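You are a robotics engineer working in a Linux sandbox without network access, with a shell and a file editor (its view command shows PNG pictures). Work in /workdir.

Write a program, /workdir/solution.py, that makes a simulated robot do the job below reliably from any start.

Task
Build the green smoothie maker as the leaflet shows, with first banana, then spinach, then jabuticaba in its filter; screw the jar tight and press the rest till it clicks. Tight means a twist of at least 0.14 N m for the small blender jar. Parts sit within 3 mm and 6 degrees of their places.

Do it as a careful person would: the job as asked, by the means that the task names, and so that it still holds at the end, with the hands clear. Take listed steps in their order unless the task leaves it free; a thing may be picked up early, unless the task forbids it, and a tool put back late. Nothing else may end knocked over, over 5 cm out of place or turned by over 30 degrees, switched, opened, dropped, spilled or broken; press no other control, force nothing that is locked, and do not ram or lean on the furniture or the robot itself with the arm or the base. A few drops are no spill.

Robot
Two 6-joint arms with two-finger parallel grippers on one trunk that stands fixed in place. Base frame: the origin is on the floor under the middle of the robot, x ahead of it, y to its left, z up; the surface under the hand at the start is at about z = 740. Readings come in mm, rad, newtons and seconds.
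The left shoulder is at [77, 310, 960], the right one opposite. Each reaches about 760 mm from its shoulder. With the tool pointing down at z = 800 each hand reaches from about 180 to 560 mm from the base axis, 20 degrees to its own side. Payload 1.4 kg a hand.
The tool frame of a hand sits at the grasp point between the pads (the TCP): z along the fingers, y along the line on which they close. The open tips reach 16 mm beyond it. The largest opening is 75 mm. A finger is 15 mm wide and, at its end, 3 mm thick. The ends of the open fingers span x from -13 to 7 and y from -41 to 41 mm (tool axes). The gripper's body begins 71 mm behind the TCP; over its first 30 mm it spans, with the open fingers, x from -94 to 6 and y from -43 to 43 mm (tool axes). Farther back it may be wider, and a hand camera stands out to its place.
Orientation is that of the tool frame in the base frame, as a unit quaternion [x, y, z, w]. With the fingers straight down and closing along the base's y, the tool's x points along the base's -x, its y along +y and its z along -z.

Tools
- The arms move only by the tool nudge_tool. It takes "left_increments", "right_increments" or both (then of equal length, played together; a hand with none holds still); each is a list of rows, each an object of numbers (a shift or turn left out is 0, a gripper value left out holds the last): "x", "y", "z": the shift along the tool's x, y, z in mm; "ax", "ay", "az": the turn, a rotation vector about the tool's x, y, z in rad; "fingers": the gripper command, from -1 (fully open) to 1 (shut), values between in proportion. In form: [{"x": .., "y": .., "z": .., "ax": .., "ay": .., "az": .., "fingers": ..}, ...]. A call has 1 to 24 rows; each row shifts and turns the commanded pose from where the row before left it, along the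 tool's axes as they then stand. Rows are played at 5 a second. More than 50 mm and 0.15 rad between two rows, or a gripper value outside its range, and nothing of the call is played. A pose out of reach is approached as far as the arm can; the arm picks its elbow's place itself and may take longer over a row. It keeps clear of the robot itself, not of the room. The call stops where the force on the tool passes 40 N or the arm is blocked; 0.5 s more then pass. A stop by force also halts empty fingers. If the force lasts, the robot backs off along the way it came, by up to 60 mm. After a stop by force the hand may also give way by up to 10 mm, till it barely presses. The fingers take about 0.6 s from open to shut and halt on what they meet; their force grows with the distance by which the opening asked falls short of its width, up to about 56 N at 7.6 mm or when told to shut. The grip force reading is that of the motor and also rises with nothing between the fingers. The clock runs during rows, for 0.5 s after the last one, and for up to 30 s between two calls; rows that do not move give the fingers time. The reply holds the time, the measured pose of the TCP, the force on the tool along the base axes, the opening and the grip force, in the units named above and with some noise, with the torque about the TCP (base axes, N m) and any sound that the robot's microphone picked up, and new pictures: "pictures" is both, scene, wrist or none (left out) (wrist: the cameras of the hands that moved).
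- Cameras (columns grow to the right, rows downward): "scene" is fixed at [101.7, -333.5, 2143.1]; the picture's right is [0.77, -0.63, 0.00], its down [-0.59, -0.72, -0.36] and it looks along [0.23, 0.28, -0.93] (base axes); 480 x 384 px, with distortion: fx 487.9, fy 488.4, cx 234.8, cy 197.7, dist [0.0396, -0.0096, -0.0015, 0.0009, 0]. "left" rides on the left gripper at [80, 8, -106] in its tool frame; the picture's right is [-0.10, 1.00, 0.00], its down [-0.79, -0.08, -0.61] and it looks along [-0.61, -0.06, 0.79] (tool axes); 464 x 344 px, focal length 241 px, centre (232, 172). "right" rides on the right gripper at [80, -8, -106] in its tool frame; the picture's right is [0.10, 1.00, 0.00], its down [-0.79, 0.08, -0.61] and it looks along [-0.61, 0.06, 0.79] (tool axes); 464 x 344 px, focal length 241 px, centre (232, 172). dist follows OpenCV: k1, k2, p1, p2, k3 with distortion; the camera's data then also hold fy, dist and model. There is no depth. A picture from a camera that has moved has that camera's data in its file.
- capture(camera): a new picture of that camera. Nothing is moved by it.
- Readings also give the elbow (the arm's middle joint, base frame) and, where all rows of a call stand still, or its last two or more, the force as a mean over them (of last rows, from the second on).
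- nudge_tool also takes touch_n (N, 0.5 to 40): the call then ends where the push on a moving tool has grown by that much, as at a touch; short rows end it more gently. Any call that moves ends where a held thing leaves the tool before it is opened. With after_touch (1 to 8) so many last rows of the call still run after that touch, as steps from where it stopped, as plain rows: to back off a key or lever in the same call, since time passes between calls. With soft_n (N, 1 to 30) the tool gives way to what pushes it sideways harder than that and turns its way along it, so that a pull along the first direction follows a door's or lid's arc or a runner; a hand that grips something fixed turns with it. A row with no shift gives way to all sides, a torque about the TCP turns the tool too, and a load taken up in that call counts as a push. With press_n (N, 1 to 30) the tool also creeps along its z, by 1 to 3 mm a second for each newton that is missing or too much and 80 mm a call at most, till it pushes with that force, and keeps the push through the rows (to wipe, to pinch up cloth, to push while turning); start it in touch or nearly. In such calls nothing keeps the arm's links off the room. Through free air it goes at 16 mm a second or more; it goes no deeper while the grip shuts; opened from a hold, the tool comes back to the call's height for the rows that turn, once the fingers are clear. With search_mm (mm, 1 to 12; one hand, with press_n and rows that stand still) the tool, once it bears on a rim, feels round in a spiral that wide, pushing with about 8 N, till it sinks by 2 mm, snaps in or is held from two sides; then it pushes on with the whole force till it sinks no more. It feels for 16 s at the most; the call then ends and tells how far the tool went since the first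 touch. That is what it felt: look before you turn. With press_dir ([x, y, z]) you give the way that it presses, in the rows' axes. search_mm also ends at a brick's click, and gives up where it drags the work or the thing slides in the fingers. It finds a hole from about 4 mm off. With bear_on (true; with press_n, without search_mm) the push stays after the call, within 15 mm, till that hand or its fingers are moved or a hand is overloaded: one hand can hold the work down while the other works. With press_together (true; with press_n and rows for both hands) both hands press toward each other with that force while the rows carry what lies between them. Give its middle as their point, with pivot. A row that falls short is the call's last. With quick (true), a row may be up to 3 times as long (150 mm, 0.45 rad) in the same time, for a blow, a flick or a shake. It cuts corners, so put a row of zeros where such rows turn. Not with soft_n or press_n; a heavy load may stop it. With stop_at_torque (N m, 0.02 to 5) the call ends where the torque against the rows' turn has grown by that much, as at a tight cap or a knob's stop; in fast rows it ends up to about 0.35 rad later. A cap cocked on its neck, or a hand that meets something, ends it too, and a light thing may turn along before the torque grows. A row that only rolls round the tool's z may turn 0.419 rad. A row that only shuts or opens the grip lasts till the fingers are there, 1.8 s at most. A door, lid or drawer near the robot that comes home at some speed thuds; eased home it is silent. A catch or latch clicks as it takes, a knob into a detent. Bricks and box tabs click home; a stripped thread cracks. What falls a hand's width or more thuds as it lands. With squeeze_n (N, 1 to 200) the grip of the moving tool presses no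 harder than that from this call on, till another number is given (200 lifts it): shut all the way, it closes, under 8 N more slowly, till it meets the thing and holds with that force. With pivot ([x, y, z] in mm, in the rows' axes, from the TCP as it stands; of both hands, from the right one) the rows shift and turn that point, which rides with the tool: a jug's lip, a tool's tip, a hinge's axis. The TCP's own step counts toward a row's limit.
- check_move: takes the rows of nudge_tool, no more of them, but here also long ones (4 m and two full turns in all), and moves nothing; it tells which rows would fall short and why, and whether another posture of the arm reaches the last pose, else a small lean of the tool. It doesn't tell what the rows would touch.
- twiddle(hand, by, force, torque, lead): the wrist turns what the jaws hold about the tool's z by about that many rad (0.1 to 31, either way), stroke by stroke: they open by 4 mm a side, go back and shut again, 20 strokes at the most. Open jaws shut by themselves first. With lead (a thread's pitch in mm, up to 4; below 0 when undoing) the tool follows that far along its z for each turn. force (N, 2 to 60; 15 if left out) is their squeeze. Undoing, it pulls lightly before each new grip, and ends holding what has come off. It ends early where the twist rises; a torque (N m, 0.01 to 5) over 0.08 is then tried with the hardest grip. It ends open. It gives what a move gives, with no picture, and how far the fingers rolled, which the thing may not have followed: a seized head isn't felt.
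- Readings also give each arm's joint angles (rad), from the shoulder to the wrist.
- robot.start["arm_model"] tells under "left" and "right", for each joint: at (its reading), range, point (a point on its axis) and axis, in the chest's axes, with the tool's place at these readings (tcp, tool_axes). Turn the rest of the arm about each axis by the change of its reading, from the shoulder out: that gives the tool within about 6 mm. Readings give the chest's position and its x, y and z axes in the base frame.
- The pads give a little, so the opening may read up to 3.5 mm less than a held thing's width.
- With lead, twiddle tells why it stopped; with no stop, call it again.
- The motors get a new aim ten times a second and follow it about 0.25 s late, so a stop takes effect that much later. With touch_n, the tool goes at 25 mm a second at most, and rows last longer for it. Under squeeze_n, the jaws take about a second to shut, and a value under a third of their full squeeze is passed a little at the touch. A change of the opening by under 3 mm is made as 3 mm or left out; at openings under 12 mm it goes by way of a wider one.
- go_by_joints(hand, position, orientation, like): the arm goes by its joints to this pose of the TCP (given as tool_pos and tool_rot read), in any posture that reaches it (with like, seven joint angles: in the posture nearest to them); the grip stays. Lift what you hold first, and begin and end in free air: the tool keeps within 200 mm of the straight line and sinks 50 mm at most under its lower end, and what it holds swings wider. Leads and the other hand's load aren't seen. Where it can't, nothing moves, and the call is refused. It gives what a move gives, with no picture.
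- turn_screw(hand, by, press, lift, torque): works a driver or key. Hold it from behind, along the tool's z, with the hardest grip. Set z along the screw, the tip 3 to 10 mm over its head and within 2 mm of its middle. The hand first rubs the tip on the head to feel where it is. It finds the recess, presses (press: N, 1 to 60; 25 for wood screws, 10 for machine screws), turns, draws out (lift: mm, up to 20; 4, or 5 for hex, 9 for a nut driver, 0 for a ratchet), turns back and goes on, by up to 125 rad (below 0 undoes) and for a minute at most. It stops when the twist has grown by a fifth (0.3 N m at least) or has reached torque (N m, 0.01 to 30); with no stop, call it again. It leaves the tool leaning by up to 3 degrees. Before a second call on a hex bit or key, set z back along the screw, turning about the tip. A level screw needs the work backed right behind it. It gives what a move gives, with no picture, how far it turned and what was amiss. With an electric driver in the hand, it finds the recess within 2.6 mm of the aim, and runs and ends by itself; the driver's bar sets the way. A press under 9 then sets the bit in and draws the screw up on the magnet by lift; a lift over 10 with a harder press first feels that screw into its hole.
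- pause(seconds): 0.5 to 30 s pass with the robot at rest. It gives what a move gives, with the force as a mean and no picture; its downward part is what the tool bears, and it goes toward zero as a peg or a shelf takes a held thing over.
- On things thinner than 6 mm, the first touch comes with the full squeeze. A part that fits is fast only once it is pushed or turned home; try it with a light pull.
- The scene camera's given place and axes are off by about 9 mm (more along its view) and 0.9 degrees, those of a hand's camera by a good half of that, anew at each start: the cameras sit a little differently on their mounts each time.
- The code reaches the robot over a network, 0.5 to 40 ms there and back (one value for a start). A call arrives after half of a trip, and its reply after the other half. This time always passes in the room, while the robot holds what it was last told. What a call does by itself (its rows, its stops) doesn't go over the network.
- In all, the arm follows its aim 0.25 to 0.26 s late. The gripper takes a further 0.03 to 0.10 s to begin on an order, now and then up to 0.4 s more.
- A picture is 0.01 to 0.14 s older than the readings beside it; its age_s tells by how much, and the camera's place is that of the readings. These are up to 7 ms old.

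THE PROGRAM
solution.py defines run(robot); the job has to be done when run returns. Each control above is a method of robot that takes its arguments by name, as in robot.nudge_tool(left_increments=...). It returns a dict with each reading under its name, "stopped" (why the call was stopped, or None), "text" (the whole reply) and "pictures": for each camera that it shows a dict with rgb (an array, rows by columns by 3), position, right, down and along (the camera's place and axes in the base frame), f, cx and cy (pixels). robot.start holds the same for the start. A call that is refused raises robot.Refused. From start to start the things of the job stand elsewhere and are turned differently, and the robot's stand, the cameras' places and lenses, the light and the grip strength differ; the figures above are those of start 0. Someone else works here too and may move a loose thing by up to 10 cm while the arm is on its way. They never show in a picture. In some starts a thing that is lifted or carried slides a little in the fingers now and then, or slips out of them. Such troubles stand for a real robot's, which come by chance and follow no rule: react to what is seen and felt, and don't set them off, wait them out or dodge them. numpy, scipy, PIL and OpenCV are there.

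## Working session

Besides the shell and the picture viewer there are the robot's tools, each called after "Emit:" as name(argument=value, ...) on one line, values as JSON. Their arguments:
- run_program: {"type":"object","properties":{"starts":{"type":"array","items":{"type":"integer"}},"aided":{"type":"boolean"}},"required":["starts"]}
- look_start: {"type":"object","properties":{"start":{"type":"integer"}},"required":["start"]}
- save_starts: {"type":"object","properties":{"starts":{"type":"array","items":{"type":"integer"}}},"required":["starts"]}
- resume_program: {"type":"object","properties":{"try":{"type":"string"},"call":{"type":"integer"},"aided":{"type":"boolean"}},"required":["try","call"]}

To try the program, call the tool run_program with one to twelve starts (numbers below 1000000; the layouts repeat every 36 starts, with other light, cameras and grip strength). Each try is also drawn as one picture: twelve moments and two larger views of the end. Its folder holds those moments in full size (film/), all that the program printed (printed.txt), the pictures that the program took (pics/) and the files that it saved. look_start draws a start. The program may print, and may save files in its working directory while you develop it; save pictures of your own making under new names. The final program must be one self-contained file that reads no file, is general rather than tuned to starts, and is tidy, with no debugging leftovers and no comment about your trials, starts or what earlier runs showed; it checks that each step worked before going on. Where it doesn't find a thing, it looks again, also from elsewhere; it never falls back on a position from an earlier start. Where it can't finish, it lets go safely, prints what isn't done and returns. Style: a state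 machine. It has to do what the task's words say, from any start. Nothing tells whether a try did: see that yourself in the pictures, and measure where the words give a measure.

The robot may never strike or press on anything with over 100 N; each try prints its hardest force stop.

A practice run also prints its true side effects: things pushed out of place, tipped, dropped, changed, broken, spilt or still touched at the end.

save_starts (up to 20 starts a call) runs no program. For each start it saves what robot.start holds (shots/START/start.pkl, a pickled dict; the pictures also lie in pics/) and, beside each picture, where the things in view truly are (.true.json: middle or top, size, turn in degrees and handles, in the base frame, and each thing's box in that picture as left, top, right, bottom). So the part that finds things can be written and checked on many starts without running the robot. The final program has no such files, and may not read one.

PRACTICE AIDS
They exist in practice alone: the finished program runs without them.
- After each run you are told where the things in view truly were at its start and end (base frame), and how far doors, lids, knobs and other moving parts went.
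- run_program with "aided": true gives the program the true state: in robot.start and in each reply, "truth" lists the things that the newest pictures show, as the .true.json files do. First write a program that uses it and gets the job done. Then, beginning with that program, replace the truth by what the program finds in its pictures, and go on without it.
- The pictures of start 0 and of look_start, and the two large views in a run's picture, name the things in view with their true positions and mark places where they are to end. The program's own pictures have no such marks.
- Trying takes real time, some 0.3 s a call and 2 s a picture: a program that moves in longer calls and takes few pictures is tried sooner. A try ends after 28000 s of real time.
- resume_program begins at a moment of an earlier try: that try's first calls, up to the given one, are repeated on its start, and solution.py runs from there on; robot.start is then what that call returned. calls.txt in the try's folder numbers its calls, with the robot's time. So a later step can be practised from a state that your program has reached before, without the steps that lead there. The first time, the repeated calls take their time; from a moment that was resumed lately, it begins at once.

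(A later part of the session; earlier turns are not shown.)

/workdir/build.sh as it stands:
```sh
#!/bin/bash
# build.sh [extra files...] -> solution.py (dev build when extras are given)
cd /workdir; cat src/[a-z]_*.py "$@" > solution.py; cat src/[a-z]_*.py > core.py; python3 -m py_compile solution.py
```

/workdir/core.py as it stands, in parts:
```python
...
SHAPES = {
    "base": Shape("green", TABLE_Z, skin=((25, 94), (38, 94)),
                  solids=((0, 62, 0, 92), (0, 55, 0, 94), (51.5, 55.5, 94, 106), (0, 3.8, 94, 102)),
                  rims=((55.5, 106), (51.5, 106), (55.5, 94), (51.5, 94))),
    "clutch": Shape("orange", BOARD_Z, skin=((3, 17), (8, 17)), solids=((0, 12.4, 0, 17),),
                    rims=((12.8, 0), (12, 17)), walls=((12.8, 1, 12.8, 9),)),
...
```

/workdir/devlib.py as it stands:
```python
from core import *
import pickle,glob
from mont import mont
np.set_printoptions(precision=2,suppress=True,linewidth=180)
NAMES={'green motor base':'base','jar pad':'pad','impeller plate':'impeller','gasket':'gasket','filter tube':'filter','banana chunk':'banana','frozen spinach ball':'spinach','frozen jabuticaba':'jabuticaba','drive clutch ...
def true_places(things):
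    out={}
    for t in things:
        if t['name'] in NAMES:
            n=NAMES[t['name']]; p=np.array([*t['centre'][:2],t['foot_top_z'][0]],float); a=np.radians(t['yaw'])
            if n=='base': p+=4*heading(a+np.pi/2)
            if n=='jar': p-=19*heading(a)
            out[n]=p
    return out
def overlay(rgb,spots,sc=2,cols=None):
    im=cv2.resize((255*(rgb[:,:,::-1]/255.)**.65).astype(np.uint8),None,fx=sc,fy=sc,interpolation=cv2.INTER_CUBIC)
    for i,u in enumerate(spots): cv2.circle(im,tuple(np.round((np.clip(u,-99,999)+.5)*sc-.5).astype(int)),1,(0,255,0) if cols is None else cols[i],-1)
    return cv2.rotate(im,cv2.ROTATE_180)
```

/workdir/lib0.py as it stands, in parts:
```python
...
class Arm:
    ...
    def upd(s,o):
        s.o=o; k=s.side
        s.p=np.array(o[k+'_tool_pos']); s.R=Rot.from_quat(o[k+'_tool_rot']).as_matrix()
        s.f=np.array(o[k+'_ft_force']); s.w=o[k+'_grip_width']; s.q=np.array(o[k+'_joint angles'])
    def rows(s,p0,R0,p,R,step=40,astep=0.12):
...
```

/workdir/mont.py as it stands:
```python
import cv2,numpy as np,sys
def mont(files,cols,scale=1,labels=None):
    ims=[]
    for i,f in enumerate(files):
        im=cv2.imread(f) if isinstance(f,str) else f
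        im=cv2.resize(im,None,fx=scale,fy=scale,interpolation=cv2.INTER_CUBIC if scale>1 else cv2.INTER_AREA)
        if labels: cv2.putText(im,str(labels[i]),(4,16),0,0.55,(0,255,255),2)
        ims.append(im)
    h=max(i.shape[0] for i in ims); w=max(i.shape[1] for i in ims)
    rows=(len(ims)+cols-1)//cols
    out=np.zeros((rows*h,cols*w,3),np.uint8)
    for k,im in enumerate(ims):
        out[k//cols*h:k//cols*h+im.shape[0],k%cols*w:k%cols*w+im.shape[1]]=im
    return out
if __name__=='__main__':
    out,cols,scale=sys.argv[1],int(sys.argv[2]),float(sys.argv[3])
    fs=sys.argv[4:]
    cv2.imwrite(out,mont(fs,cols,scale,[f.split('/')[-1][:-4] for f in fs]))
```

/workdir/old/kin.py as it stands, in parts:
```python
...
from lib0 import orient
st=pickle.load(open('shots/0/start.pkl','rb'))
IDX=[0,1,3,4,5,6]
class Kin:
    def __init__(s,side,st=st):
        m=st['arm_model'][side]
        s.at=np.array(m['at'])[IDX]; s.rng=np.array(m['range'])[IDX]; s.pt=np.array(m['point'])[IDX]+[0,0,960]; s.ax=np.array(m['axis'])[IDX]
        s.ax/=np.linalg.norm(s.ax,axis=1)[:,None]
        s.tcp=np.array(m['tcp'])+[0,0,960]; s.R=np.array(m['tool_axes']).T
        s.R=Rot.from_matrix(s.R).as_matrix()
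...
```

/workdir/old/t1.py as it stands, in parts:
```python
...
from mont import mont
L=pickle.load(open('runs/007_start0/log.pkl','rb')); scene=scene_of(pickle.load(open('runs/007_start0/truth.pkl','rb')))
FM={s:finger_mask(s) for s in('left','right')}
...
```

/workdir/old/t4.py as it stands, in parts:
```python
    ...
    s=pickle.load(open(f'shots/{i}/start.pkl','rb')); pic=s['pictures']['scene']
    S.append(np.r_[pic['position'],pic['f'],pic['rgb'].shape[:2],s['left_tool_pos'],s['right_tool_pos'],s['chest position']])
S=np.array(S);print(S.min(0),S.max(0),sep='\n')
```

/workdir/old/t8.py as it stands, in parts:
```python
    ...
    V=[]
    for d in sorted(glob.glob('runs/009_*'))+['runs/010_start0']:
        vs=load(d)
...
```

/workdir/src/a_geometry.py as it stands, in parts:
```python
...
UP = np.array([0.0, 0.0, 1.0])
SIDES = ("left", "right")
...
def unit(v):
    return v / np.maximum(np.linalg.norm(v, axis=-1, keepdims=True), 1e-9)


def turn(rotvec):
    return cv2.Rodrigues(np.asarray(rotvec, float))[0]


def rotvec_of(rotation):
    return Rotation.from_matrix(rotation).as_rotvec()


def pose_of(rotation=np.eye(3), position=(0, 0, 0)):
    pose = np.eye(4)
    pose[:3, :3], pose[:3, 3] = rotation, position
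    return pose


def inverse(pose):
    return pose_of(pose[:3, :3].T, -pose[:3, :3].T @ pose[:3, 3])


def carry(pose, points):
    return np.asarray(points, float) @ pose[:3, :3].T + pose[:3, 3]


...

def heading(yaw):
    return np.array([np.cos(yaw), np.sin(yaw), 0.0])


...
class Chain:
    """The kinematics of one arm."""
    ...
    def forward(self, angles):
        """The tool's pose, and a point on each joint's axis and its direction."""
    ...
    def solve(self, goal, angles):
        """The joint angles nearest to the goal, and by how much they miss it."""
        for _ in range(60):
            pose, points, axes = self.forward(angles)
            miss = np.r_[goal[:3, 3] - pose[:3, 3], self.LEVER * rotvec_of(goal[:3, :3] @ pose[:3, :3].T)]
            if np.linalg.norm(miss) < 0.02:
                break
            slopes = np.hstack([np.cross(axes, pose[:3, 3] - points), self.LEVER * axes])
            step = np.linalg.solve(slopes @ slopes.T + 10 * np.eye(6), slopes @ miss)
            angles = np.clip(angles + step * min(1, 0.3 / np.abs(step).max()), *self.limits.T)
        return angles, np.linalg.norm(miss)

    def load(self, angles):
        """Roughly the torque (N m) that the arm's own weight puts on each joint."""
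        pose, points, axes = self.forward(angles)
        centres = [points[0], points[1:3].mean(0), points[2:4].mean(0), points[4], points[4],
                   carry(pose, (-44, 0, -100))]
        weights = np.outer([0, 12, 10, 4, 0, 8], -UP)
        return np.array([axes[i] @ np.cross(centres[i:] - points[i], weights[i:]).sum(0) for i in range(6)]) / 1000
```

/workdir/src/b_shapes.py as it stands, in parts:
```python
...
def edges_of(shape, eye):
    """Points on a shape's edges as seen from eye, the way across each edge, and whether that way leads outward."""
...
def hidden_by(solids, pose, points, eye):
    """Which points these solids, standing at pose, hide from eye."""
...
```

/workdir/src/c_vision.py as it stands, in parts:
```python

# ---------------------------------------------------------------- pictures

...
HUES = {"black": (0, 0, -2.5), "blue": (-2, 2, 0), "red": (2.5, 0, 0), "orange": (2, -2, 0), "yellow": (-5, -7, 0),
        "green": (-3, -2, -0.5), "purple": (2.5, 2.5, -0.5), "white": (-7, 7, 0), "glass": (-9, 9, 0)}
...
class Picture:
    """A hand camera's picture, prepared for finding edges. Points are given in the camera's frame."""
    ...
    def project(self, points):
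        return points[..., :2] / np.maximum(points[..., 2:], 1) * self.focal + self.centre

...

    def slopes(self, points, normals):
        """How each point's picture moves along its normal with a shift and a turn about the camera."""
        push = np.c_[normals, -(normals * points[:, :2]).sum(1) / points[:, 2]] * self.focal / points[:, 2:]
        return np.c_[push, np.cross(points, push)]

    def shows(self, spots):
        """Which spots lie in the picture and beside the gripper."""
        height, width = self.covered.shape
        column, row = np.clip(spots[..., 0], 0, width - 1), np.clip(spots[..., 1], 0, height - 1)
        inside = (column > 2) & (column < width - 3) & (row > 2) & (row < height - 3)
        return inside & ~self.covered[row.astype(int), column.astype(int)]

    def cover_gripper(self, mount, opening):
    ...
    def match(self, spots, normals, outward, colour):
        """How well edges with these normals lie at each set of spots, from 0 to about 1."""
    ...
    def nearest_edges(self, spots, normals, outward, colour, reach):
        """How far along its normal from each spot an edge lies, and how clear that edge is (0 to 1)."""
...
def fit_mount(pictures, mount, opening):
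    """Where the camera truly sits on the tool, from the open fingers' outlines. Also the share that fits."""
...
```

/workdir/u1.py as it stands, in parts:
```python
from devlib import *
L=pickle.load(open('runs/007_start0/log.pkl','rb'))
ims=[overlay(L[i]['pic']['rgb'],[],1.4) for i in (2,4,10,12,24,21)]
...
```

```bash
cd /workdir; python3 - <<'E'
s=open('src/c_vision.py').read()
s=s.replace('''    def slopes(self, points, normals):
        """How each point's picture moves along its normal with a shift and a turn about the camera."""
        push = np.c_[normals, -(normals * points[:, :2]).sum(1) / points[:, 2]] * self.focal / points[:, 2:]
        return np.c_[push, np.cross(points, push)]''','''    def slopes(self, points, normals, about=0):
        """How each point's picture moves along its normal with a shift, and with a turn about a point."""
        push = np.c_[normals, -(normals * points[:, :2]).sum(1) / points[:, 2]] * self.focal / points[:, 2:]
        return np.c_[push, np.cross(points - about, push)]''')
open('src/c_vision.py','w').write(s)
s=open('src/a_geometry.py').read()
s=s.replace('''def heading(yaw):''','''def displaced(pose, change):
    """The pose shifted by the first three numbers and turned in place by the last three."""
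    return pose_of(turn(change[3:]) @ pose[:3, :3], pose[:3, 3] + change[:3])


def change_between(start, end):
    return np.r_[end[:3, 3] - start[:3, 3], rotvec_of(end[:3, :3] @ start[:3, :3].T)]


def twist_at(point, axes=np.eye(3)):
    """Maps a shift and a turn at the point, in these axes, to a twist about the origin."""
    return np.block([[axes, np.cross(point, axes.T).T], [np.zeros((3, 3)), axes]])


def heading(yaw):''')
s=s.replace('''            miss = np.r_[goal[:3, 3] - pose[:3, 3], self.LEVER * rotvec_of(goal[:3, :3] @ pose[:3, :3].T)]''','''            miss = change_between(pose, goal) * np.repeat([1, self.LEVER], 3)''')
i=s.index('    def load(self')
s=s[:i].rstrip()+'\n'
open('src/a_geometry.py','w').write(s)
E
cat > src/d_belief.py <<'E'


# ---------------------------------------------------------------- where things are

ERRORS = 12 * len(SIDES) + 6 * len(SHAPES)


def spread(flat, up=None, tilt=0.0):
    """Standard deviations of a pose: sideways, upward, and of its tilt in degrees."""
    return np.r_[flat, flat, flat if up is None else up, np.radians([tilt, tilt, tilt])]


class Part:
    """A part, placed in the frame of what carries it: the room (None), the base or a hand."""

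    def __init__(self, name, slot):
        self.name, self.shape, self.slot = name, SHAPES[name], slot
        self.carrier, self.local = None, None

    @property
    def found(self):
        return self.local is not None

    @property
    def frame(self):
        return self.carrier.pose if self.carrier else np.eye(4)

    @property
    def pose(self):
        return self.frame @ self.local

    @property
    def foot(self):
        return self.pose[:3, 3]

    def motion(self):
        """The twist that each of the estimate's errors gives this part."""
        motion = self.carrier.motion() if self.carrier else np.zeros((6, ERRORS))
        motion[:, self.slot] = twist_at(self.foot, self.frame[:3, :3])
        return motion

    def correct(self, change):
        if self.found:
            self.local = displaced(self.local, change)


class Limb:
    """An arm's readings, and how far its joints truly stand from them: by a steady offset and by play."""
    OFFSET = np.radians([2.5, 2.5, 2.5, 2.5, 2.5, 2.5])
    PLAY = np.radians([0.45, 0.2, 0.2, 0.3, 0.3, 0.3])

    def __init__(self, side, start, slot):
        self.side, self.slot = side, slot
        self.chain = Chain(start["arm_model"][side], np.array(start["chest position"]))
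        self.offset, self.play = np.zeros(6), np.zeros(6)
        self.read(start)
        self.given_mount = inverse(self.reading) @ Picture(start["pictures"][side]).given_pose
        self.mount = self.given_mount

    def read(self, reply):
        self.reading = pose_of(Rotation.from_quat(reply[self.side + "_tool_rot"]).as_matrix(),
                               reply[self.side + "_tool_pos"])
        self.angles = np.array(reply[self.side + "_joint angles"])[Chain.JOINTS]
        self.opening = reply[self.side + "_grip_width"]
        self.force = np.array(reply[self.side + "_ft_force"])

    def skew(self, angles):
        """The motion from where the tool is read to where it is, at these joint angles."""
        return self.chain.forward(angles + self.offset + self.play)[0] @ inverse(self.chain.forward(angles)[0])

    @property
    def pose(self):
        return self.skew(self.angles) @ self.reading

    @property
    def camera(self):
        return self.pose @ self.mount

    def motion(self):
        _, points, axes = self.chain.forward(self.angles + self.offset + self.play)
        motion = np.zeros((6, ERRORS))
        motion[:, self.slot] = np.tile(np.c_[np.cross(points, axes), axes].T, 2)
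        return motion

    def correct(self, change):
        self.offset, self.play = self.offset + change[:6], self.play + change[6:]


@dataclass
class Sighting:
    """A part fitted to a picture: the change to its pose before the camera, and how good the fit is."""
    change: np.ndarray
    information: np.ndarray
    share: float
    shown: float


class Belief:
    """The parts' poses and the arms' errors, with their joint uncertainty (a Kalman filter)."""

    def __init__(self, limbs):
        self.limbs = limbs
        self.parts = {name: Part(name, slice(24 + 6 * i, 30 + 6 * i)) for i, name in enumerate(SHAPES)}
        self.doubt = np.zeros((ERRORS, ERRORS))
        for limb in limbs:
            self.doubt[limb.slot, limb.slot] = np.diag(np.r_[limb.OFFSET, limb.PLAY] ** 2)

    def put(self, part, pose, deviations, carrier=None):
        """Starts the part's estimate anew, at a pose in its carrier's frame."""
        part.carrier, part.local = carrier, pose
        self.doubt[part.slot], self.doubt[:, part.slot] = 0, 0
        self.loosen(part, deviations)

    def loosen(self, part, deviations):
        """Allows for the part having moved; the deviations are in its own axes."""
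        axes = np.kron(np.eye(2), part.local[:3, :3])
        self.doubt[part.slot, part.slot] += axes @ np.diag(np.square(deviations)) @ axes.T

    def note_move(self, limb, turned):
        """A joint's play is taken up anew whenever it turns."""
        kept = np.exp(-np.abs(turned) / 0.01)
        play = slice(limb.slot.start + 6, limb.slot.stop)
        limb.play = limb.play * kept
        self.doubt[play] *= kept[:, None]
        self.doubt[:, play] *= kept
        self.doubt[limb.slot, limb.slot] += np.diag(np.r_[(0.01 * turned) ** 2, (1 - kept ** 2) * limb.PLAY ** 2])

    def before(self, limb, part):
        """The part's pose before the camera, how it depends on the errors, and the doubt about it."""
        camera = limb.camera
        pose = inverse(camera) @ part.pose
        slopes = np.linalg.solve(twist_at(part.foot, camera[:3, :3]), part.motion() - limb.motion())
        doubt = slopes @ self.doubt @ slopes.T + np.diag(spread(0.25, tilt=0.6) ** 2)
        doubt[:3, :3] += np.outer(0.004 * pose[:3, 3], 0.004 * pose[:3, 3])
        return pose, slopes, doubt

    def edges(self, part, pose, others):
        """The part's edges that nothing hides, with the part at this pose before the camera."""
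        eye = np.zeros(3)
        points, across, outward = edges_of(part.shape, inverse(pose)[:3, 3])
        points, across = carry(pose, points), across @ pose[:3, :3].T
        free = points[:, 2] > 40
        for shape, place in others + [(part.shape, pose)]:
            free &= ~hidden_by(shape.solids + shape.housing, place, points, eye)
            if shape.colour == part.shape.colour:
                outward &= ~hidden_by(shape.solids, place, 2 * (points + 1.5 * across), eye)
        self.labels = edges_of.labels[free]
        return points[free], across[free], outward[free] & (part.shape.colour in HUES)

    def neighbours(self, limb, part, pose):
        """The shapes and poses, before the camera, of the parts that lie about the same way."""
        to_camera, middle = inverse(limb.camera), carry(pose, part.shape.height / 2 * UP)
        near = []
        for other in self.parts.values():
            if other.found and other is not part:
                place = to_camera @ other.pose
                if np.linalg.norm(np.cross(carry(place, other.shape.height / 2 * UP), unit(middle))) < 170:
                    near.append((other.shape, place))
        return near

    def rough_fit(self, picture, part, pose, doubt, others):
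        """The change, among those that the doubt allows, that lays the most edges on the picture's."""
        points, across, outward = (a[::2] for a in self.edges(part, pose, others))
        if len(points) < 8:
            return np.zeros(6), 0.0
        normals = picture.normals(points, across)
        root = np.linalg.cholesky(doubt)
        moves = picture.slopes(points, normals, pose[:3, 3]) @ root
        sizes, ways = np.linalg.eigh(moves.T @ moves / len(points))
        counts, pitch = np.full(6, ERRORS), 1.3
        while np.prod(2.0 * counts + 1) > 30000:
            counts, pitch = (3.2 * np.sqrt(np.abs(sizes)) / pitch + 0.3).astype(int), pitch * 1.1
        grid = np.stack(np.meshgrid(*[np.arange(-n, n + 1) * 3.2 / (n + 0.5) for n in counts]), -1).reshape(-1, 6)
        grid = grid[(grid ** 2).sum(1) < 3.6 ** 2]
        changes = (grid @ (root @ ways).T).astype(np.float32)
        levers = np.cross(np.eye(3)[:, None], points - pose[:3, 3]).astype(np.float32)
        moved = points.astype(np.float32) + changes[:, None, :3] + np.tensordot(changes[:, 3:], levers, 1)
        scores = picture.match(picture.project(moved), normals, outward, part.shape.colour)
        best = (scores - 0.004 * (grid ** 2).sum(1)).argmax()
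        return changes[best].astype(float), scores[best]

    def fit(self, limb, picture, part):
        """Fits the part to the picture, near where it is believed to be."""
        pose, _, doubt = self.before(limb, part)
        others, prior = self.neighbours(limb, part, pose), np.linalg.inv(doubt)
        change, score = self.rough_fit(picture, part, pose, doubt, others)
        share = shown = 0.0
        information = np.zeros((6, 6))
        for reach in (4, 3, 3, 2, 2, 1.5) if score > 0.1 else ():
            place = displaced(pose, change)
            points, across, outward = self.edges(part, place, others)
            seen = picture.shows(picture.project(points))
            if seen.sum() < 15:
                return Sighting(change, information, 0.0, 0.0)
            points, across, outward = points[seen], across[seen], outward[seen]
            normals = picture.normals(points, across)
            offsets, clear = picture.nearest_edges(picture.project(points), normals, outward, part.shape.colour, reach)
            worth = np.where(outward, 1, 0.4)
            weights = worth * clear / (1 + (offsets / (0.25 * reach + 0.3)) ** 2) ** 2
            slopes = picture.slopes(points, normals, place[:3, 3])
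            information = 2 * slopes.T * weights @ slopes
            change = change + np.linalg.solve(information + prior, 2 * slopes.T * weights @ offsets - prior @ change)
            share, shown = weights.sum() / worth.sum(), seen.mean()
        return Sighting(change, information, share, shown)

    def accept(self, limb, part, sighting):
        """Corrects all estimates by a sighting."""
        pose, slopes, doubt = self.before(limb, part)
        gain = self.doubt @ slopes.T @ np.linalg.inv(doubt)
        goal, miss = displaced(pose, slopes @ gain @ sighting.change), sighting.change
        for _ in range(3):
            for thing in [*self.limbs, *self.parts.values()]:
                thing.correct(gain[thing.slot] @ miss)
            miss = change_between(inverse(limb.camera) @ part.pose, goal)
        self.doubt -= gain @ (doubt - np.linalg.inv(np.linalg.inv(doubt) + sighting.information)) @ gain.T
        self.doubt = (self.doubt + self.doubt.T) / 2

    def shown_share(self, limb, picture, part):
        """How much of the part's outline the picture should show."""
        pose = inverse(limb.camera) @ part.pose
        if pose[2, 3] < 0 or np.linalg.norm(pose[:3, 3]) > 600:
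            return 0.0
        points = self.edges(part, pose, self.neighbours(limb, part, pose))[0]
        return picture.shows(picture.project(points)).sum() / len(self.edges(part, pose, [])[0].tolist() or [0])

    def search(self, limb, picture, part, places):
        """Seeks the part anew around each of these places, and leaves it at the one that fits best."""
        best = Sighting(np.zeros(6), np.zeros((6, 6)), 0.0, 0.0), places[0]
        for place in places:
            self.put(part, pose_of(position=place), spread(22, 0.5, 0.3))
            if self.shown_share(limb, picture, part) > 0.15:
                sighting = self.fit(limb, picture, part)
                if sighting.shown > 0.5 and sighting.share > best[0].share:
                    best = sighting, place
        self.put(part, pose_of(position=best[1]), spread(22, 0.5, 0.3))
        return best[0]
E
./build.sh
cat > u3.py <<'E'
from devlib import *
import sys,time
from scipy.spatial.transform import Rotation
def reply_of(l):
    s=l['side']; return {s+'_tool_rot':Rotation.from_matrix(l['R']).as_quat(),s+'_tool_pos':l['p'],s+'_joint angles':l['q'],s+'_grip_width':l.get('w',75.),s+'_ft_force':l['f']}
def draw(B,limb,pic,rgb,sc=2):
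    sp=[];cols=[]
    for p in B.parts.values():
        if p.found:
            pose=inverse(limb.camera)@p.pose
            if pose[2,3]<0: continue
            X,A,O=B.edges(p,pose,B.neighbours(limb,p,pose)); uv=pic.project(X); ok=pic.shows(uv)
            sp+=list(uv[ok]); cols+=[(0,255,0) if o else (255,0,255) for o in O[ok]]
    return overlay(rgb,sp,sc,cols)
LEFT=['pad','gasket','clutch','collar','lid','impeller']; RIGHT=['spinach','jabuticaba','banana','filter','cap','jar']
if __name__=='__main__':
  ims=[]
  for d in sorted(glob.glob('runs/009_*'))[:int(sys.argv[1])]:
    st=pickle.load(open(d+'/start.pkl','rb')); L=pickle.load(open(d+'/log.pkl','rb')); tp=true_places(st['truth'])
    limbs={s:Limb(s,st,slice(12*i,12*i+12)) for i,s in enumerate(SIDES)}; B=Belief(list(limbs.values()))
    for s,lb in limbs.items(): lb.mount,q=fit_mount([Picture(st['pictures'][s])],lb.given_mount,75)
    for l in L:
        lb=limbs[l['side']]; a=lb.angles; lb.read(reply_of(l)); B.note_move(lb,lb.angles-a)
        if not l['tag']: continue
        pic=Picture(l['pic']); pic.cover_gripper(lb.mount,75); t0=time.time(); out=[]
        sg=1 if lb.side=='left' else -1
        for n in (LEFT if sg>0 else RIGHT)+['base']:
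            p=B.parts[n]
            if p.found:
                if B.shown_share(lb,pic,p)<.3: continue
                s=B.fit(lb,pic,p); out.append('%s %.2f'%(n[:4],s.share))
                if s.share>.3: B.accept(lb,p,s)
            else:
                pl=[(x,sg*y,p.shape.rests_at) for x in range(300,620,100) for y in ((150,250,350,450) if n!='base' else (-50,50))]
                s=B.search(lb,pic,p,pl); out.append('%s? %.2f'%(n[:4],s.share))
                if s.share>.5: B.accept(lb,p,s)
                else: p.local=None
        print(d[-7:],lb.side[0],l['tag'],'%.1fs'%(time.time()-t0),' '.join(out))
        ims.append(draw(B,lb,pic,l['pic']['rgb']))
    for n,p in B.parts.items():
        if p.found and n in tp: print('  ',n[:4],(p.foot-tp[n]).round(1),end='')
    print(); print([np.degrees(lb.offset).round(1) for lb in limbs.values()])
  pickle.dump(ims,open('v/ims.pkl','wb'))
E
python3 u3.py 2
```

```text
_start1 r s0 8.2s spin? 0.91 jabu? 0.92 bana? 0.75 filt? 0.18 cap? 0.45 jar? 0.29 base? 0.61
_start1 l s0 7.8s pad? 0.78 gask? 0.66 clut? 0.69 coll? 0.38 lid? 0.69 impe? 0.75
_start1 l s1 1.8s pad 0.63 gask 0.67 clut 0.53 coll? 0.38 lid 0.75 impe 0.68 base 0.24
_start1 l s2 2.0s coll? 0.49 lid 0.74 base 0.16
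_start1 l s3 1.5s pad 0.65 gask 0.57 clut 0.66 coll? 0.71 lid 0.65 impe 0.39 base 0.07
_start1 r s1 4.6s filt? 0.39 cap? 0.47 jar? 0.36 base 0.67
_start1 r s2 2.0s filt? 0.00 cap? 0.16 jar? 0.00 base 0.64
_start1 r s3 6.4s filt? 0.47 cap? 0.43 jar? 0.31 base 0.67
   base [-8.3 -8.3  0. ]   clut [-18.4  17.1   0.2]   pad [-32.   28.1  -0.3]   coll [-32.4  34.9  -0.3]   impe [-29.1  19.1  -0.1]   gask [-19.6  26.4   0.2]   bana [-26.5 -90.3  -0.1]   spin [-13.4  -6.    0.1]   jabu [-19.1  -8.4  -0.1]   lid [-20.6  34.7   0.1]
[array([-4.2, -1.2,  0.7,  5.3, -1. , -5. ]), array([-1.2, -1.5, -1.2,  3.6, -2.7, -0.4])]
_start3 r s0 8.0s spin? 0.91 jabu? 0.96 bana? 0.50 filt? 0.45 cap? 0.36 jar? 0.28 base? 0.62
_start3 l s0 7.7s pad? 0.77 gask? 0.70 clut? 0.79 coll? 0.79 lid? 0.68 impe? 0.78 base 0.51
_start3 l s1 0.2s pad 0.80 gask 0.70 clut 0.66 coll 0.70 lid 0.59 impe 0.60 base 0.62
_start3 l s2 0.1s base 0.63
_start3 l s3 0.2s pad 0.68 gask 0.61 clut 0.59 coll 0.69 impe 0.31 base 0.57
_start3 r s1 3.8s filt? 0.54 cap? 0.55 jar? 0.44 base 0.66
_start3 r s2 0.8s jar? 0.12 base 0.62
_start3 r s3 1.8s filt 0.44 cap 0.40 jar? 0.36 base 0.62
   base [ 4.6 -6.8 -0.2]   clut [ 6.3 -6.5  0.2]   pad [ 7.7 -6.1  0. ]   coll [ 8.4 -5.7 -0.3]   impe [ 7.  -5.4 -0.1]   gask [ 6.9 -6.5  0.3]   filt [-11.8 -10.9   0.6]   bana [-22.2 -90.1  -0.1]   spin [-10.   -5.1  -0. ]   jabu [-15.8 -15.6  -0.2]   lid [ 32.1 133.2   0.1]   cap [-12.1 -13.8  -0.4]
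[array([ 2.8, -0.5, -0.4, -0.7,  3.9,  0. ]), array([-1.7,  1.2, -0.9,  3.9, -0.3,  0.6])]
```

```bash
cd /workdir; python3 -c "
from devlib import *
ims=pickle.load(open('v/ims.pkl','rb')); cv2.imwrite('v/a.png',mont([ims[i] for i in (0,1,2,7)],2))"
```

```text
(no output)
```

View /workdir/v/a.png

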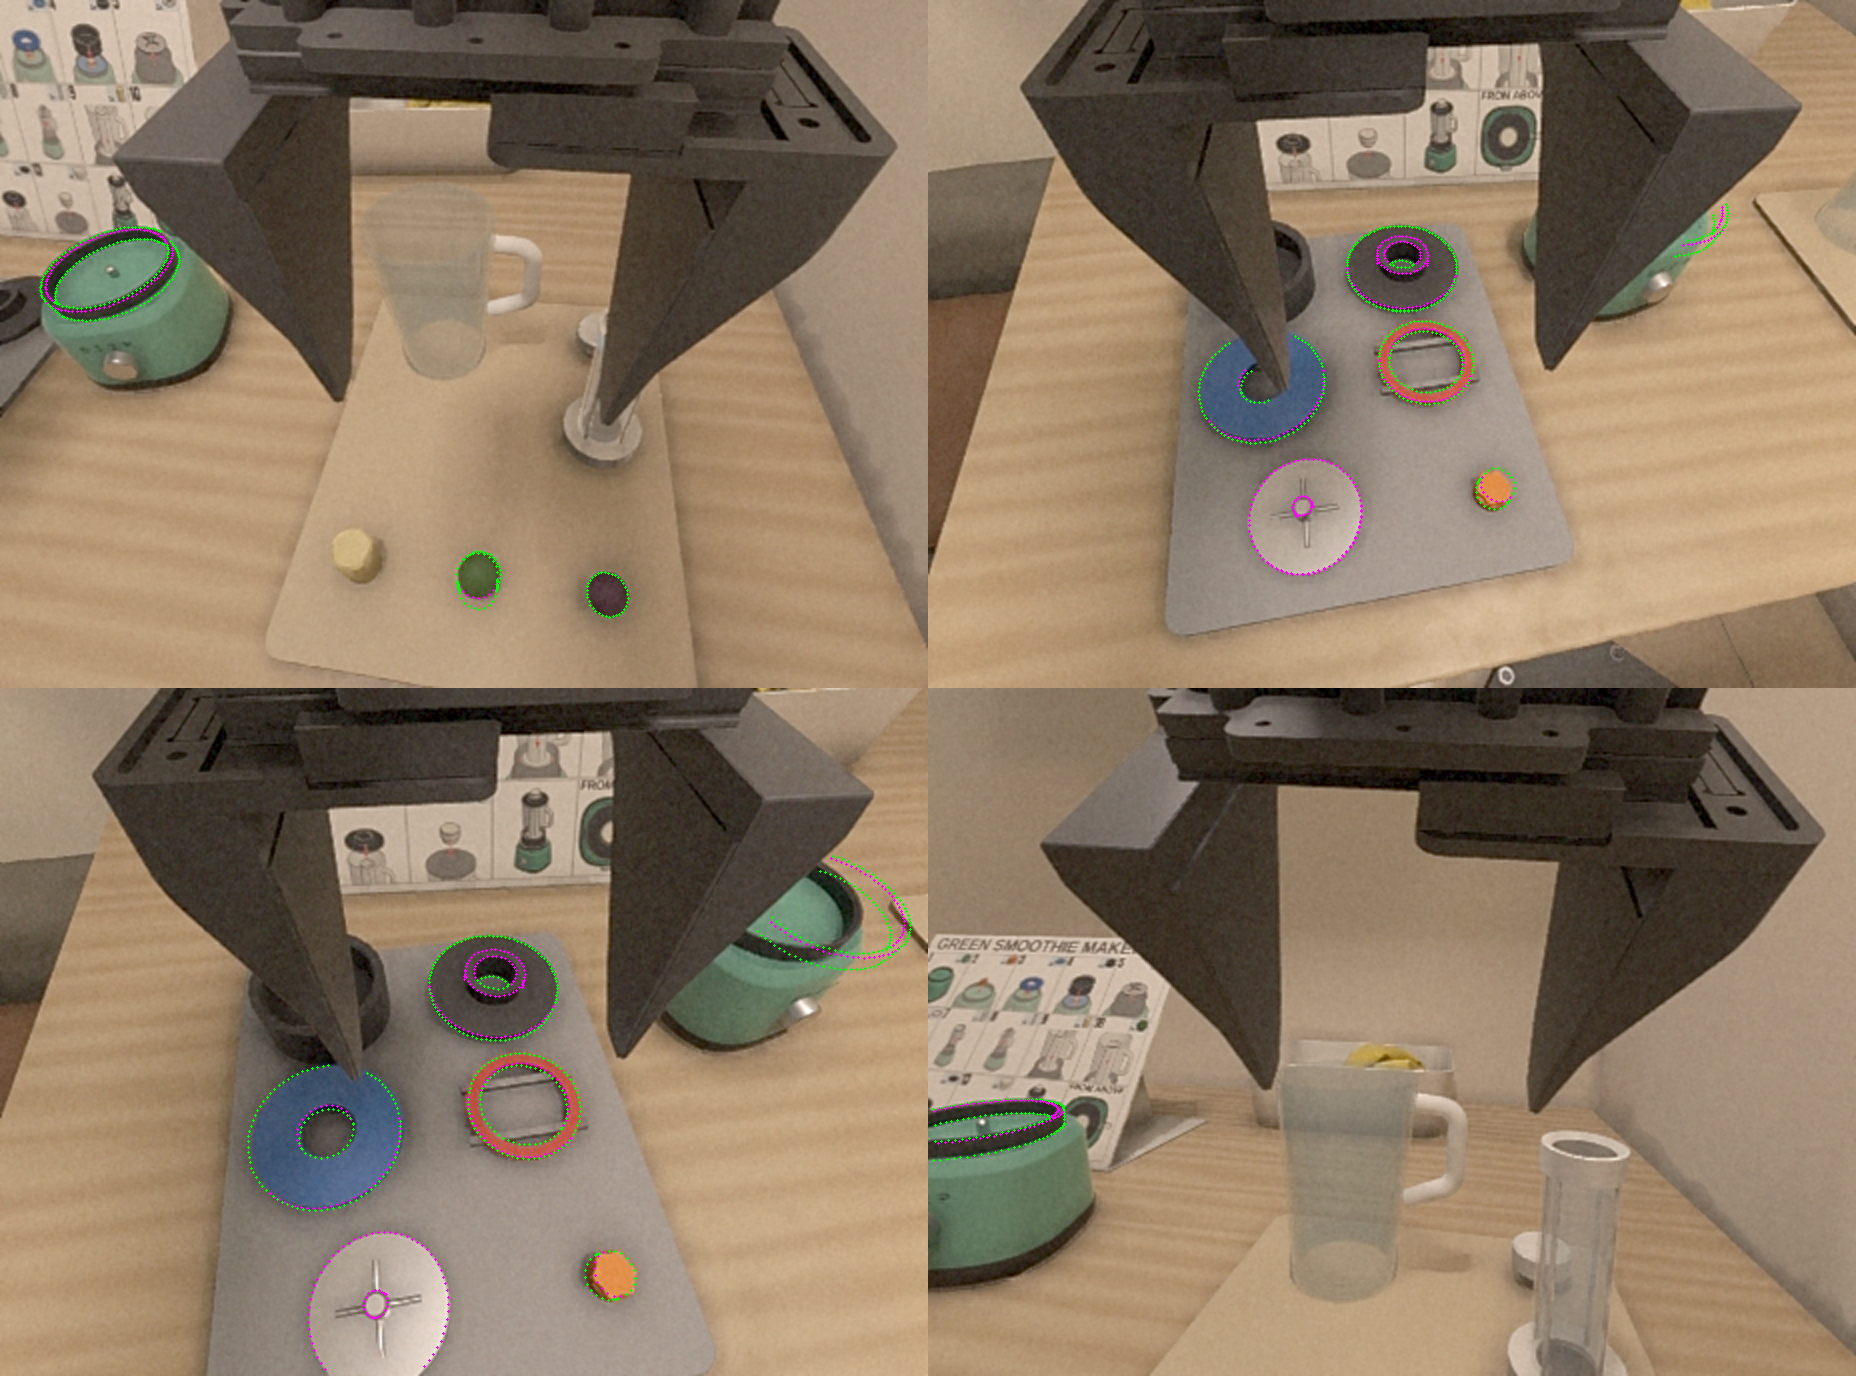

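```bash
cd /workdir; python3 - <<'E'
s=open('src/d_belief.py').read()
s=s.replace('''            self.doubt[limb.slot, limb.slot] = np.diag(np.r_[limb.OFFSET, limb.PLAY] ** 2)
''','''            shift = np.linalg.solve(twist_at(limb.pose[:3, 3]), limb.motion()[:, limb.slot])[:3, :6] / limb.TIP_ERROR
            self.doubt[limb.slot, limb.slot] = block_diag(np.linalg.inv(np.eye(6) / limb.OFFSET ** 2 + shift.T @ shift),
                                                          np.diag(limb.PLAY ** 2))
''')
s=s.replace('''    OFFSET = np.radians([2.5, 2.5, 2.5, 2.5, 2.5, 2.5])
''','''    OFFSET = np.radians(3.0)
    TIP_ERROR = 3.5
''')
open('src/d_belief.py','w').write(s)
s=open('src/a_geometry.py').read()
s=s.replace("from scipy.spatial","from scipy.linalg import block_diag\nfrom scipy.spatial")
open('src/a_geometry.py','w').write(s)
E
./build.sh
cat > u4.py <<'E'
# truth-pinned fits of all logged views -> W.pkl
from u3 import *
def views(d):
    st=pickle.load(open(d+'/start.pkl' if '007' not in d else 'shots/0/start.pkl','rb')); L=pickle.load(open(d+'/log.pkl','rb'))
    tp=true_places(st['truth'] if '007' not in d else pickle.load(open(d+'/truth.pkl','rb')))
    limbs={s:Limb(s,st,slice(12*i,12*i+12)) for i,s in enumerate(SIDES)}; B=Belief(list(limbs.values()))
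    for s,lb in limbs.items():
        ps=[Picture(l['pic']) for l in L if l['side']==s and l.get('pic')][:3]
        if ps: lb.mount,q=fit_mount(ps,lb.given_mount,75)
    for n,o in tp.items(): B.put(B.parts[n],pose_of(position=o),spread(.7,.3,.2))
    nb=0
    for l in L:
        lb=limbs[l['side']]; a=lb.angles; lb.read(reply_of(l)); B.note_move(lb,lb.angles-a)
        if not l.get('pic'): continue
        if l['tag']=='b':
            nb+=1
            if nb%6!=1: continue
        if '007' in d: B.doubt[lb.slot,lb.slot]+=np.diag(np.r_[[0]*6,[.008]*6]**2)
        pic=Picture(l['pic']); pic.cover_gripper(lb.mount,75); out=[]; good=[]
        for n in ['pad','gasket','base','spinach','jabuticaba','collar','lid','clutch','impeller','banana','filter','cap','jar']:
            p=B.parts[n]
            if not p.found or B.shown_share(lb,pic,p)<.4: continue
            s=B.fit(lb,pic,p); out.append('%s %.2f'%(n[:4],s.share))
            if s.share>.35: B.accept(lb,p,s)
            good.append((n,s.share))
        print(d[-10:],lb.side[0],l['tag'][:6],' '.join(out))
        yield dict(run=d,cam=lb.camera,pic=l['pic'],mount=lb.mount,tp=tp,good=good,tag=l['tag'],side=lb.side)
    print([np.degrees(lb.offset).round(1) for lb in limbs.values()])
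if __name__=='__main__':
    W=[v for d in sorted(glob.glob('runs/009_*'))+['runs/010_start0','runs/007_start0'] for v in views(d)]
    pickle.dump(W,open('W.pkl','wb'))
E
python3 u4.py | cut -c1-150
```

```text
009_start1 r s0 spin 0.86 jabu 0.72 bana 0.47 filt 0.77 cap 0.44 jar 0.33
009_start1 l s0 pad 0.76 gask 0.66 lid 0.67 clut 0.67 impe 0.72
009_start1 l s1 pad 0.72 gask 0.69 base 0.53 coll 0.75 lid 0.75 clut 0.53 impe 0.64
009_start1 l s2 base 0.60 lid 0.75 jar 0.31
009_start1 l s3 pad 0.68 gask 0.55 coll 0.69 lid 0.63 clut 0.64 impe 0.35
009_start1 r s1 base 0.69 filt 0.51 cap 0.56 jar 0.40
009_start1 r s2 gask 0.65 base 0.63 lid 0.63 clut 0.80 impe 0.57
009_start1 r s3 base 0.66 filt 0.47 cap 0.39 jar 0.26
[array([-0.2,  4.8, -3.1,  3.9, -0.4, -5.4]), array([-1.4, -0.6, -0.2,  0.8, -3.6, -1. ])]
009_start3 r s0 base 0.59 spin 0.81 jabu 0.69 bana 0.33 filt 0.61 cap 0.34 jar 0.31
009_start3 l s0 pad 0.77 gask 0.70 base 0.64 coll 0.79 lid 0.62 clut 0.77 impe 0.77
009_start3 l s1 pad 0.80 gask 0.69 base 0.60 coll 0.72 lid 0.69 clut 0.67 impe 0.78
009_start3 l s2 base 0.63 lid 0.72 jar 0.31
009_start3 l s3 pad 0.64 gask 0.61 base 0.57 coll 0.70 lid 0.65 clut 0.61 impe 0.27
009_start3 r s1 base 0.62 filt 0.59 cap 0.55 jar 0.44
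009_start3 r s2 pad 0.58 gask 0.63 base 0.60 lid 0.50 clut 0.78 jar 0.40
009_start3 r s3 base 0.63 filt 0.45 cap 0.41 jar 0.33
[array([ 1.8, -2.4,  0.9, -0.4,  3.4, -1.1]), array([-0.1,  3.8, -2.2,  2.8, -0.2,  0. ])]
009_start5 r s0 base 0.63 spin 0.93 jabu 0.70 bana 0.38 filt 0.51 cap 0.24 jar 0.43
009_start5 l s0 pad 0.79 gask 0.68 base 0.60 coll 0.77 lid 0.67 clut 0.82 impe 0.79
009_start5 l s1 pad 0.81 gask 0.70 base 0.58 coll 0.69 lid 0.61 clut 0.58 impe 0.77
009_start5 l s2 base 0.63 lid 0.74 bana 0.69 jar 0.33
009_start5 l s3 pad 0.62 gask 0.58 base 0.64 coll 0.71 lid 0.64 clut 0.73 impe 0.35
009_start5 r s1 base 0.62 filt 0.38 cap 0.49 jar 0.40
009_start5 r s2 pad 0.53 gask 0.53 base 0.59 lid 0.53 clut 0.65
009_start5 r s3 base 0.65 filt 0.21 cap 0.14 jar 0.24
[array([ 0.1, -0.3, -0.2,  0.8, -0.1, -1.7]), array([ 0.7, -3.6,  2.4, -3.9,  0.2,  2.9])]
009_start6 r s0 spin 0.87 jabu 0.81 bana 0.42 filt 0.46 cap 0.36 jar 0.47
009_start6 l s0 pad 0.83 gask 0.70 base 0.67 coll 0.78 lid 0.79 clut 0.61 impe 0.73
009_start6 l s1 pad 0.84 gask 0.73 base 0.67 coll 0.78 lid 0.80 clut 0.67 impe 0.70
009_start6 l s2 base 0.68 lid 0.77 jar 0.37
009_start6 l s3 pad 0.78 gask 0.64 base 0.52 coll 0.71 lid 0.68 clut 0.65 impe 0.55
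009_start6 r s1 base 0.63 filt 0.52 cap 0.45 jar 0.44
009_start6 r s2 gask 0.61 base 0.56 lid 0.55
009_start6 r s3 base 0.59 filt 0.54 cap 0.37 jar 0.28
[array([ 0.1,  0.7, -0.5,  0.9,  0.2, -2.4]), array([ 0.1, -2.2,  0.8, -0.6, -0.2,  0.8])]
009_start7 r s0 spin 0.83 jabu 0.78 bana 0.32 cap 0.51 jar 0.34
009_start7 l s0 pad 0.79 gask 0.68 coll 0.69 lid 0.58 clut 0.58 impe 0.72
009_start7 l s1 pad 0.76 gask 0.72 base 0.56 coll 0.62 lid 0.63 clut 0.49 impe 0.69
009_start7 l s2 base 0.59 lid 0.70 bana 0.71 jar 0.34
009_start7 l s3 pad 0.54 gask 0.46 base 0.74 coll 0.63 lid 0.59 clut 0.66 impe 0.38
009_start7 r s1 base 0.67 filt 0.51 cap 0.57 jar 0.44
009_start7 r s2 gask 0.61 base 0.65 lid 0.58 clut 0.87 jar 0.51
009_start7 r s3 base 0.60 filt 0.44 cap 0.35 jar 0.27
[array([-1.5,  3.7, -2.1,  3. , -2.2,  1. ]), array([-0.5,  4.3, -2.6,  3.1, -1.3, -1.1])]
009_start9 r s0 base 0.66 spin 0.87 jabu 0.83 bana 0.49 filt 0.74 cap 0.42 jar 0.36
009_start9 l s0 pad 0.74 gask 0.68 base 0.63 coll 0.78 lid 0.69 clut 0.66 impe 0.71
009_start9 l s1 pad 0.78 gask 0.68 base 0.57 coll 0.72 lid 0.68
009_start9 l s2 base 0.68 lid 0.74 bana 0.50 jar 0.43
009_start9 l s3 pad 0.53 gask 0.47 base 0.61 coll 0.66 lid 0.64
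009_start9 r s1 base 0.65 filt 0.47 cap 0.49 jar 0.45
009_start9 r s2 gask 0.72 base 0.61 lid 0.72
009_start9 r s3 base 0.51 filt 0.50 cap 0.38 jar 0.26
[array([-0.9, -6. ,  2.8, -2.3, -2.6,  0.8]), array([ 1.5,  0.2, -0.5,  0.8,  2.6, -1.7])]
010_start0 l s0 pad 0.74 gask 0.71 base 0.63 coll 0.77 lid 0.59 clut 0.76 impe 0.81
010_start0 l s1 pad 0.81 gask 0.70 base 0.60 coll 0.67 lid 0.61 clut 0.42 impe 0.71
010_start0 l s gask 0.68 base 0.66 coll 0.63 lid 0.75 jar 0.44
010_start0 l s base 0.54 filt 0.38 cap 0.26 jar 0.48
010_start0 l b base 0.55 filt 0.41 cap 0.25 jar 0.42
010_start0 l b base 0.56 filt 0.40 cap 0.29 jar 0.45
010_start0 l b base 0.51 filt 0.38 cap 0.25 jar 0.41
010_start0 l b base 0.52 filt 0.42 cap 0.25 jar 0.45
010_start0 l b base 0.53 filt 0.42 cap 0.28 jar 0.43
010_start0 l b base 0.53 filt 0.40 cap 0.23 jar 0.45
[array([ 0.8,  2. , -3. ,  4.1,  2.4, -4.2]), array([0., 0., 0., 0., 0., 0.])]
007_start0 l grey d pad 0.78 gask 0.73 base 0.64 coll 0.74 lid 0.70 clut 0.63 impe 0.72
007_start0 l drive  pad 0.68 gask 0.59 clut 0.45 impe 0.40
007_start0 l drive  pad 0.68 gask 0.60 coll 0.61 lid 0.65 clut 0.76 impe 0.55 bana 0.48
007_start0 l impell pad 0.65 gask 0.63 clut 0.62 impe 0.66
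007_start0 l impell pad 0.67 gask 0.58 base 0.62 coll 0.69 clut 0.66 impe 0.55
007_start0 l gasket pad 0.58 gask 0.67 coll 0.53 lid 0.73
007_start0 l gasket pad 0.59 gask 0.60 coll 0.57 lid 0.62
007_start0 l jar pa pad 0.72 gask 0.61 coll 0.56 lid 0.72
007_start0 l jar pa pad 0.68 gask 0.58 coll 0.60 lid 0.62
007_start0 l jar co coll 0.60 lid 0.64
007_start0 l jar co pad 0.89 coll 0.54 lid 0.43
007_start0 l black  coll 0.57 lid 0.74
007_start0 l black  gask 0.97 base 0.52 coll 0.60 lid 0.64
007_start0 l grey d pad 0.75 gask 0.67 coll 0.70 lid 0.78 impe 0.52
007_start0 l grey d pad 0.74 gask 0.65 coll 0.70 lid 0.71 clut 0.78 impe 0.79
007_start0 l gasket gask 0.63 coll 0.65 lid 0.75 clut 0.63
007_start0 l gasket pad 0.68 gask 0.64 coll 0.68 lid 0.71 impe 0.57
007_start0 l top base 0.52 filt 0.36 cap 0.32 jar 0.32
007_start0 l top base 0.43 filt 0.34 cap 0.29 jar 0.40
007_start0 l top base 0.30 filt 0.19 cap 0.36 jar 0.42
007_start0 r frozen spin 0.83 jabu 0.62 bana 0.32 cap 0.42
007_start0 r beige  base 0.64 spin 0.76 jabu 0.69 bana 0.35 filt 0.51 cap 0.52 jar 0.49
007_start0 r jt base 0.62 cap 0.40 jar 0.49
007_start0 r ft filt 0.51 cap 0.35 jar 0.41
007_start0 r small  base 0.62 filt 0.44 cap 0.40 jar 0.32
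007_start0 r filter filt 0.49 cap 0.36 jar 0.43
007_start0 r top pad 0.55 gask 0.60 base 0.53 coll 0.66 lid 0.60
007_start0 r top base 0.53 coll 0.62 lid 0.57
007_start0 r top base 0.31 coll 0.47 lid 0.63
007_start0 r banana spin 0.59 bana 0.43 cap 0.47
[array([ 0.9,  1.7, -2.1,  3.3,  2.1, -4.3]), array([ 0.6,  0.3, -0.7,  1.1,  1.7, -0.1])]
```

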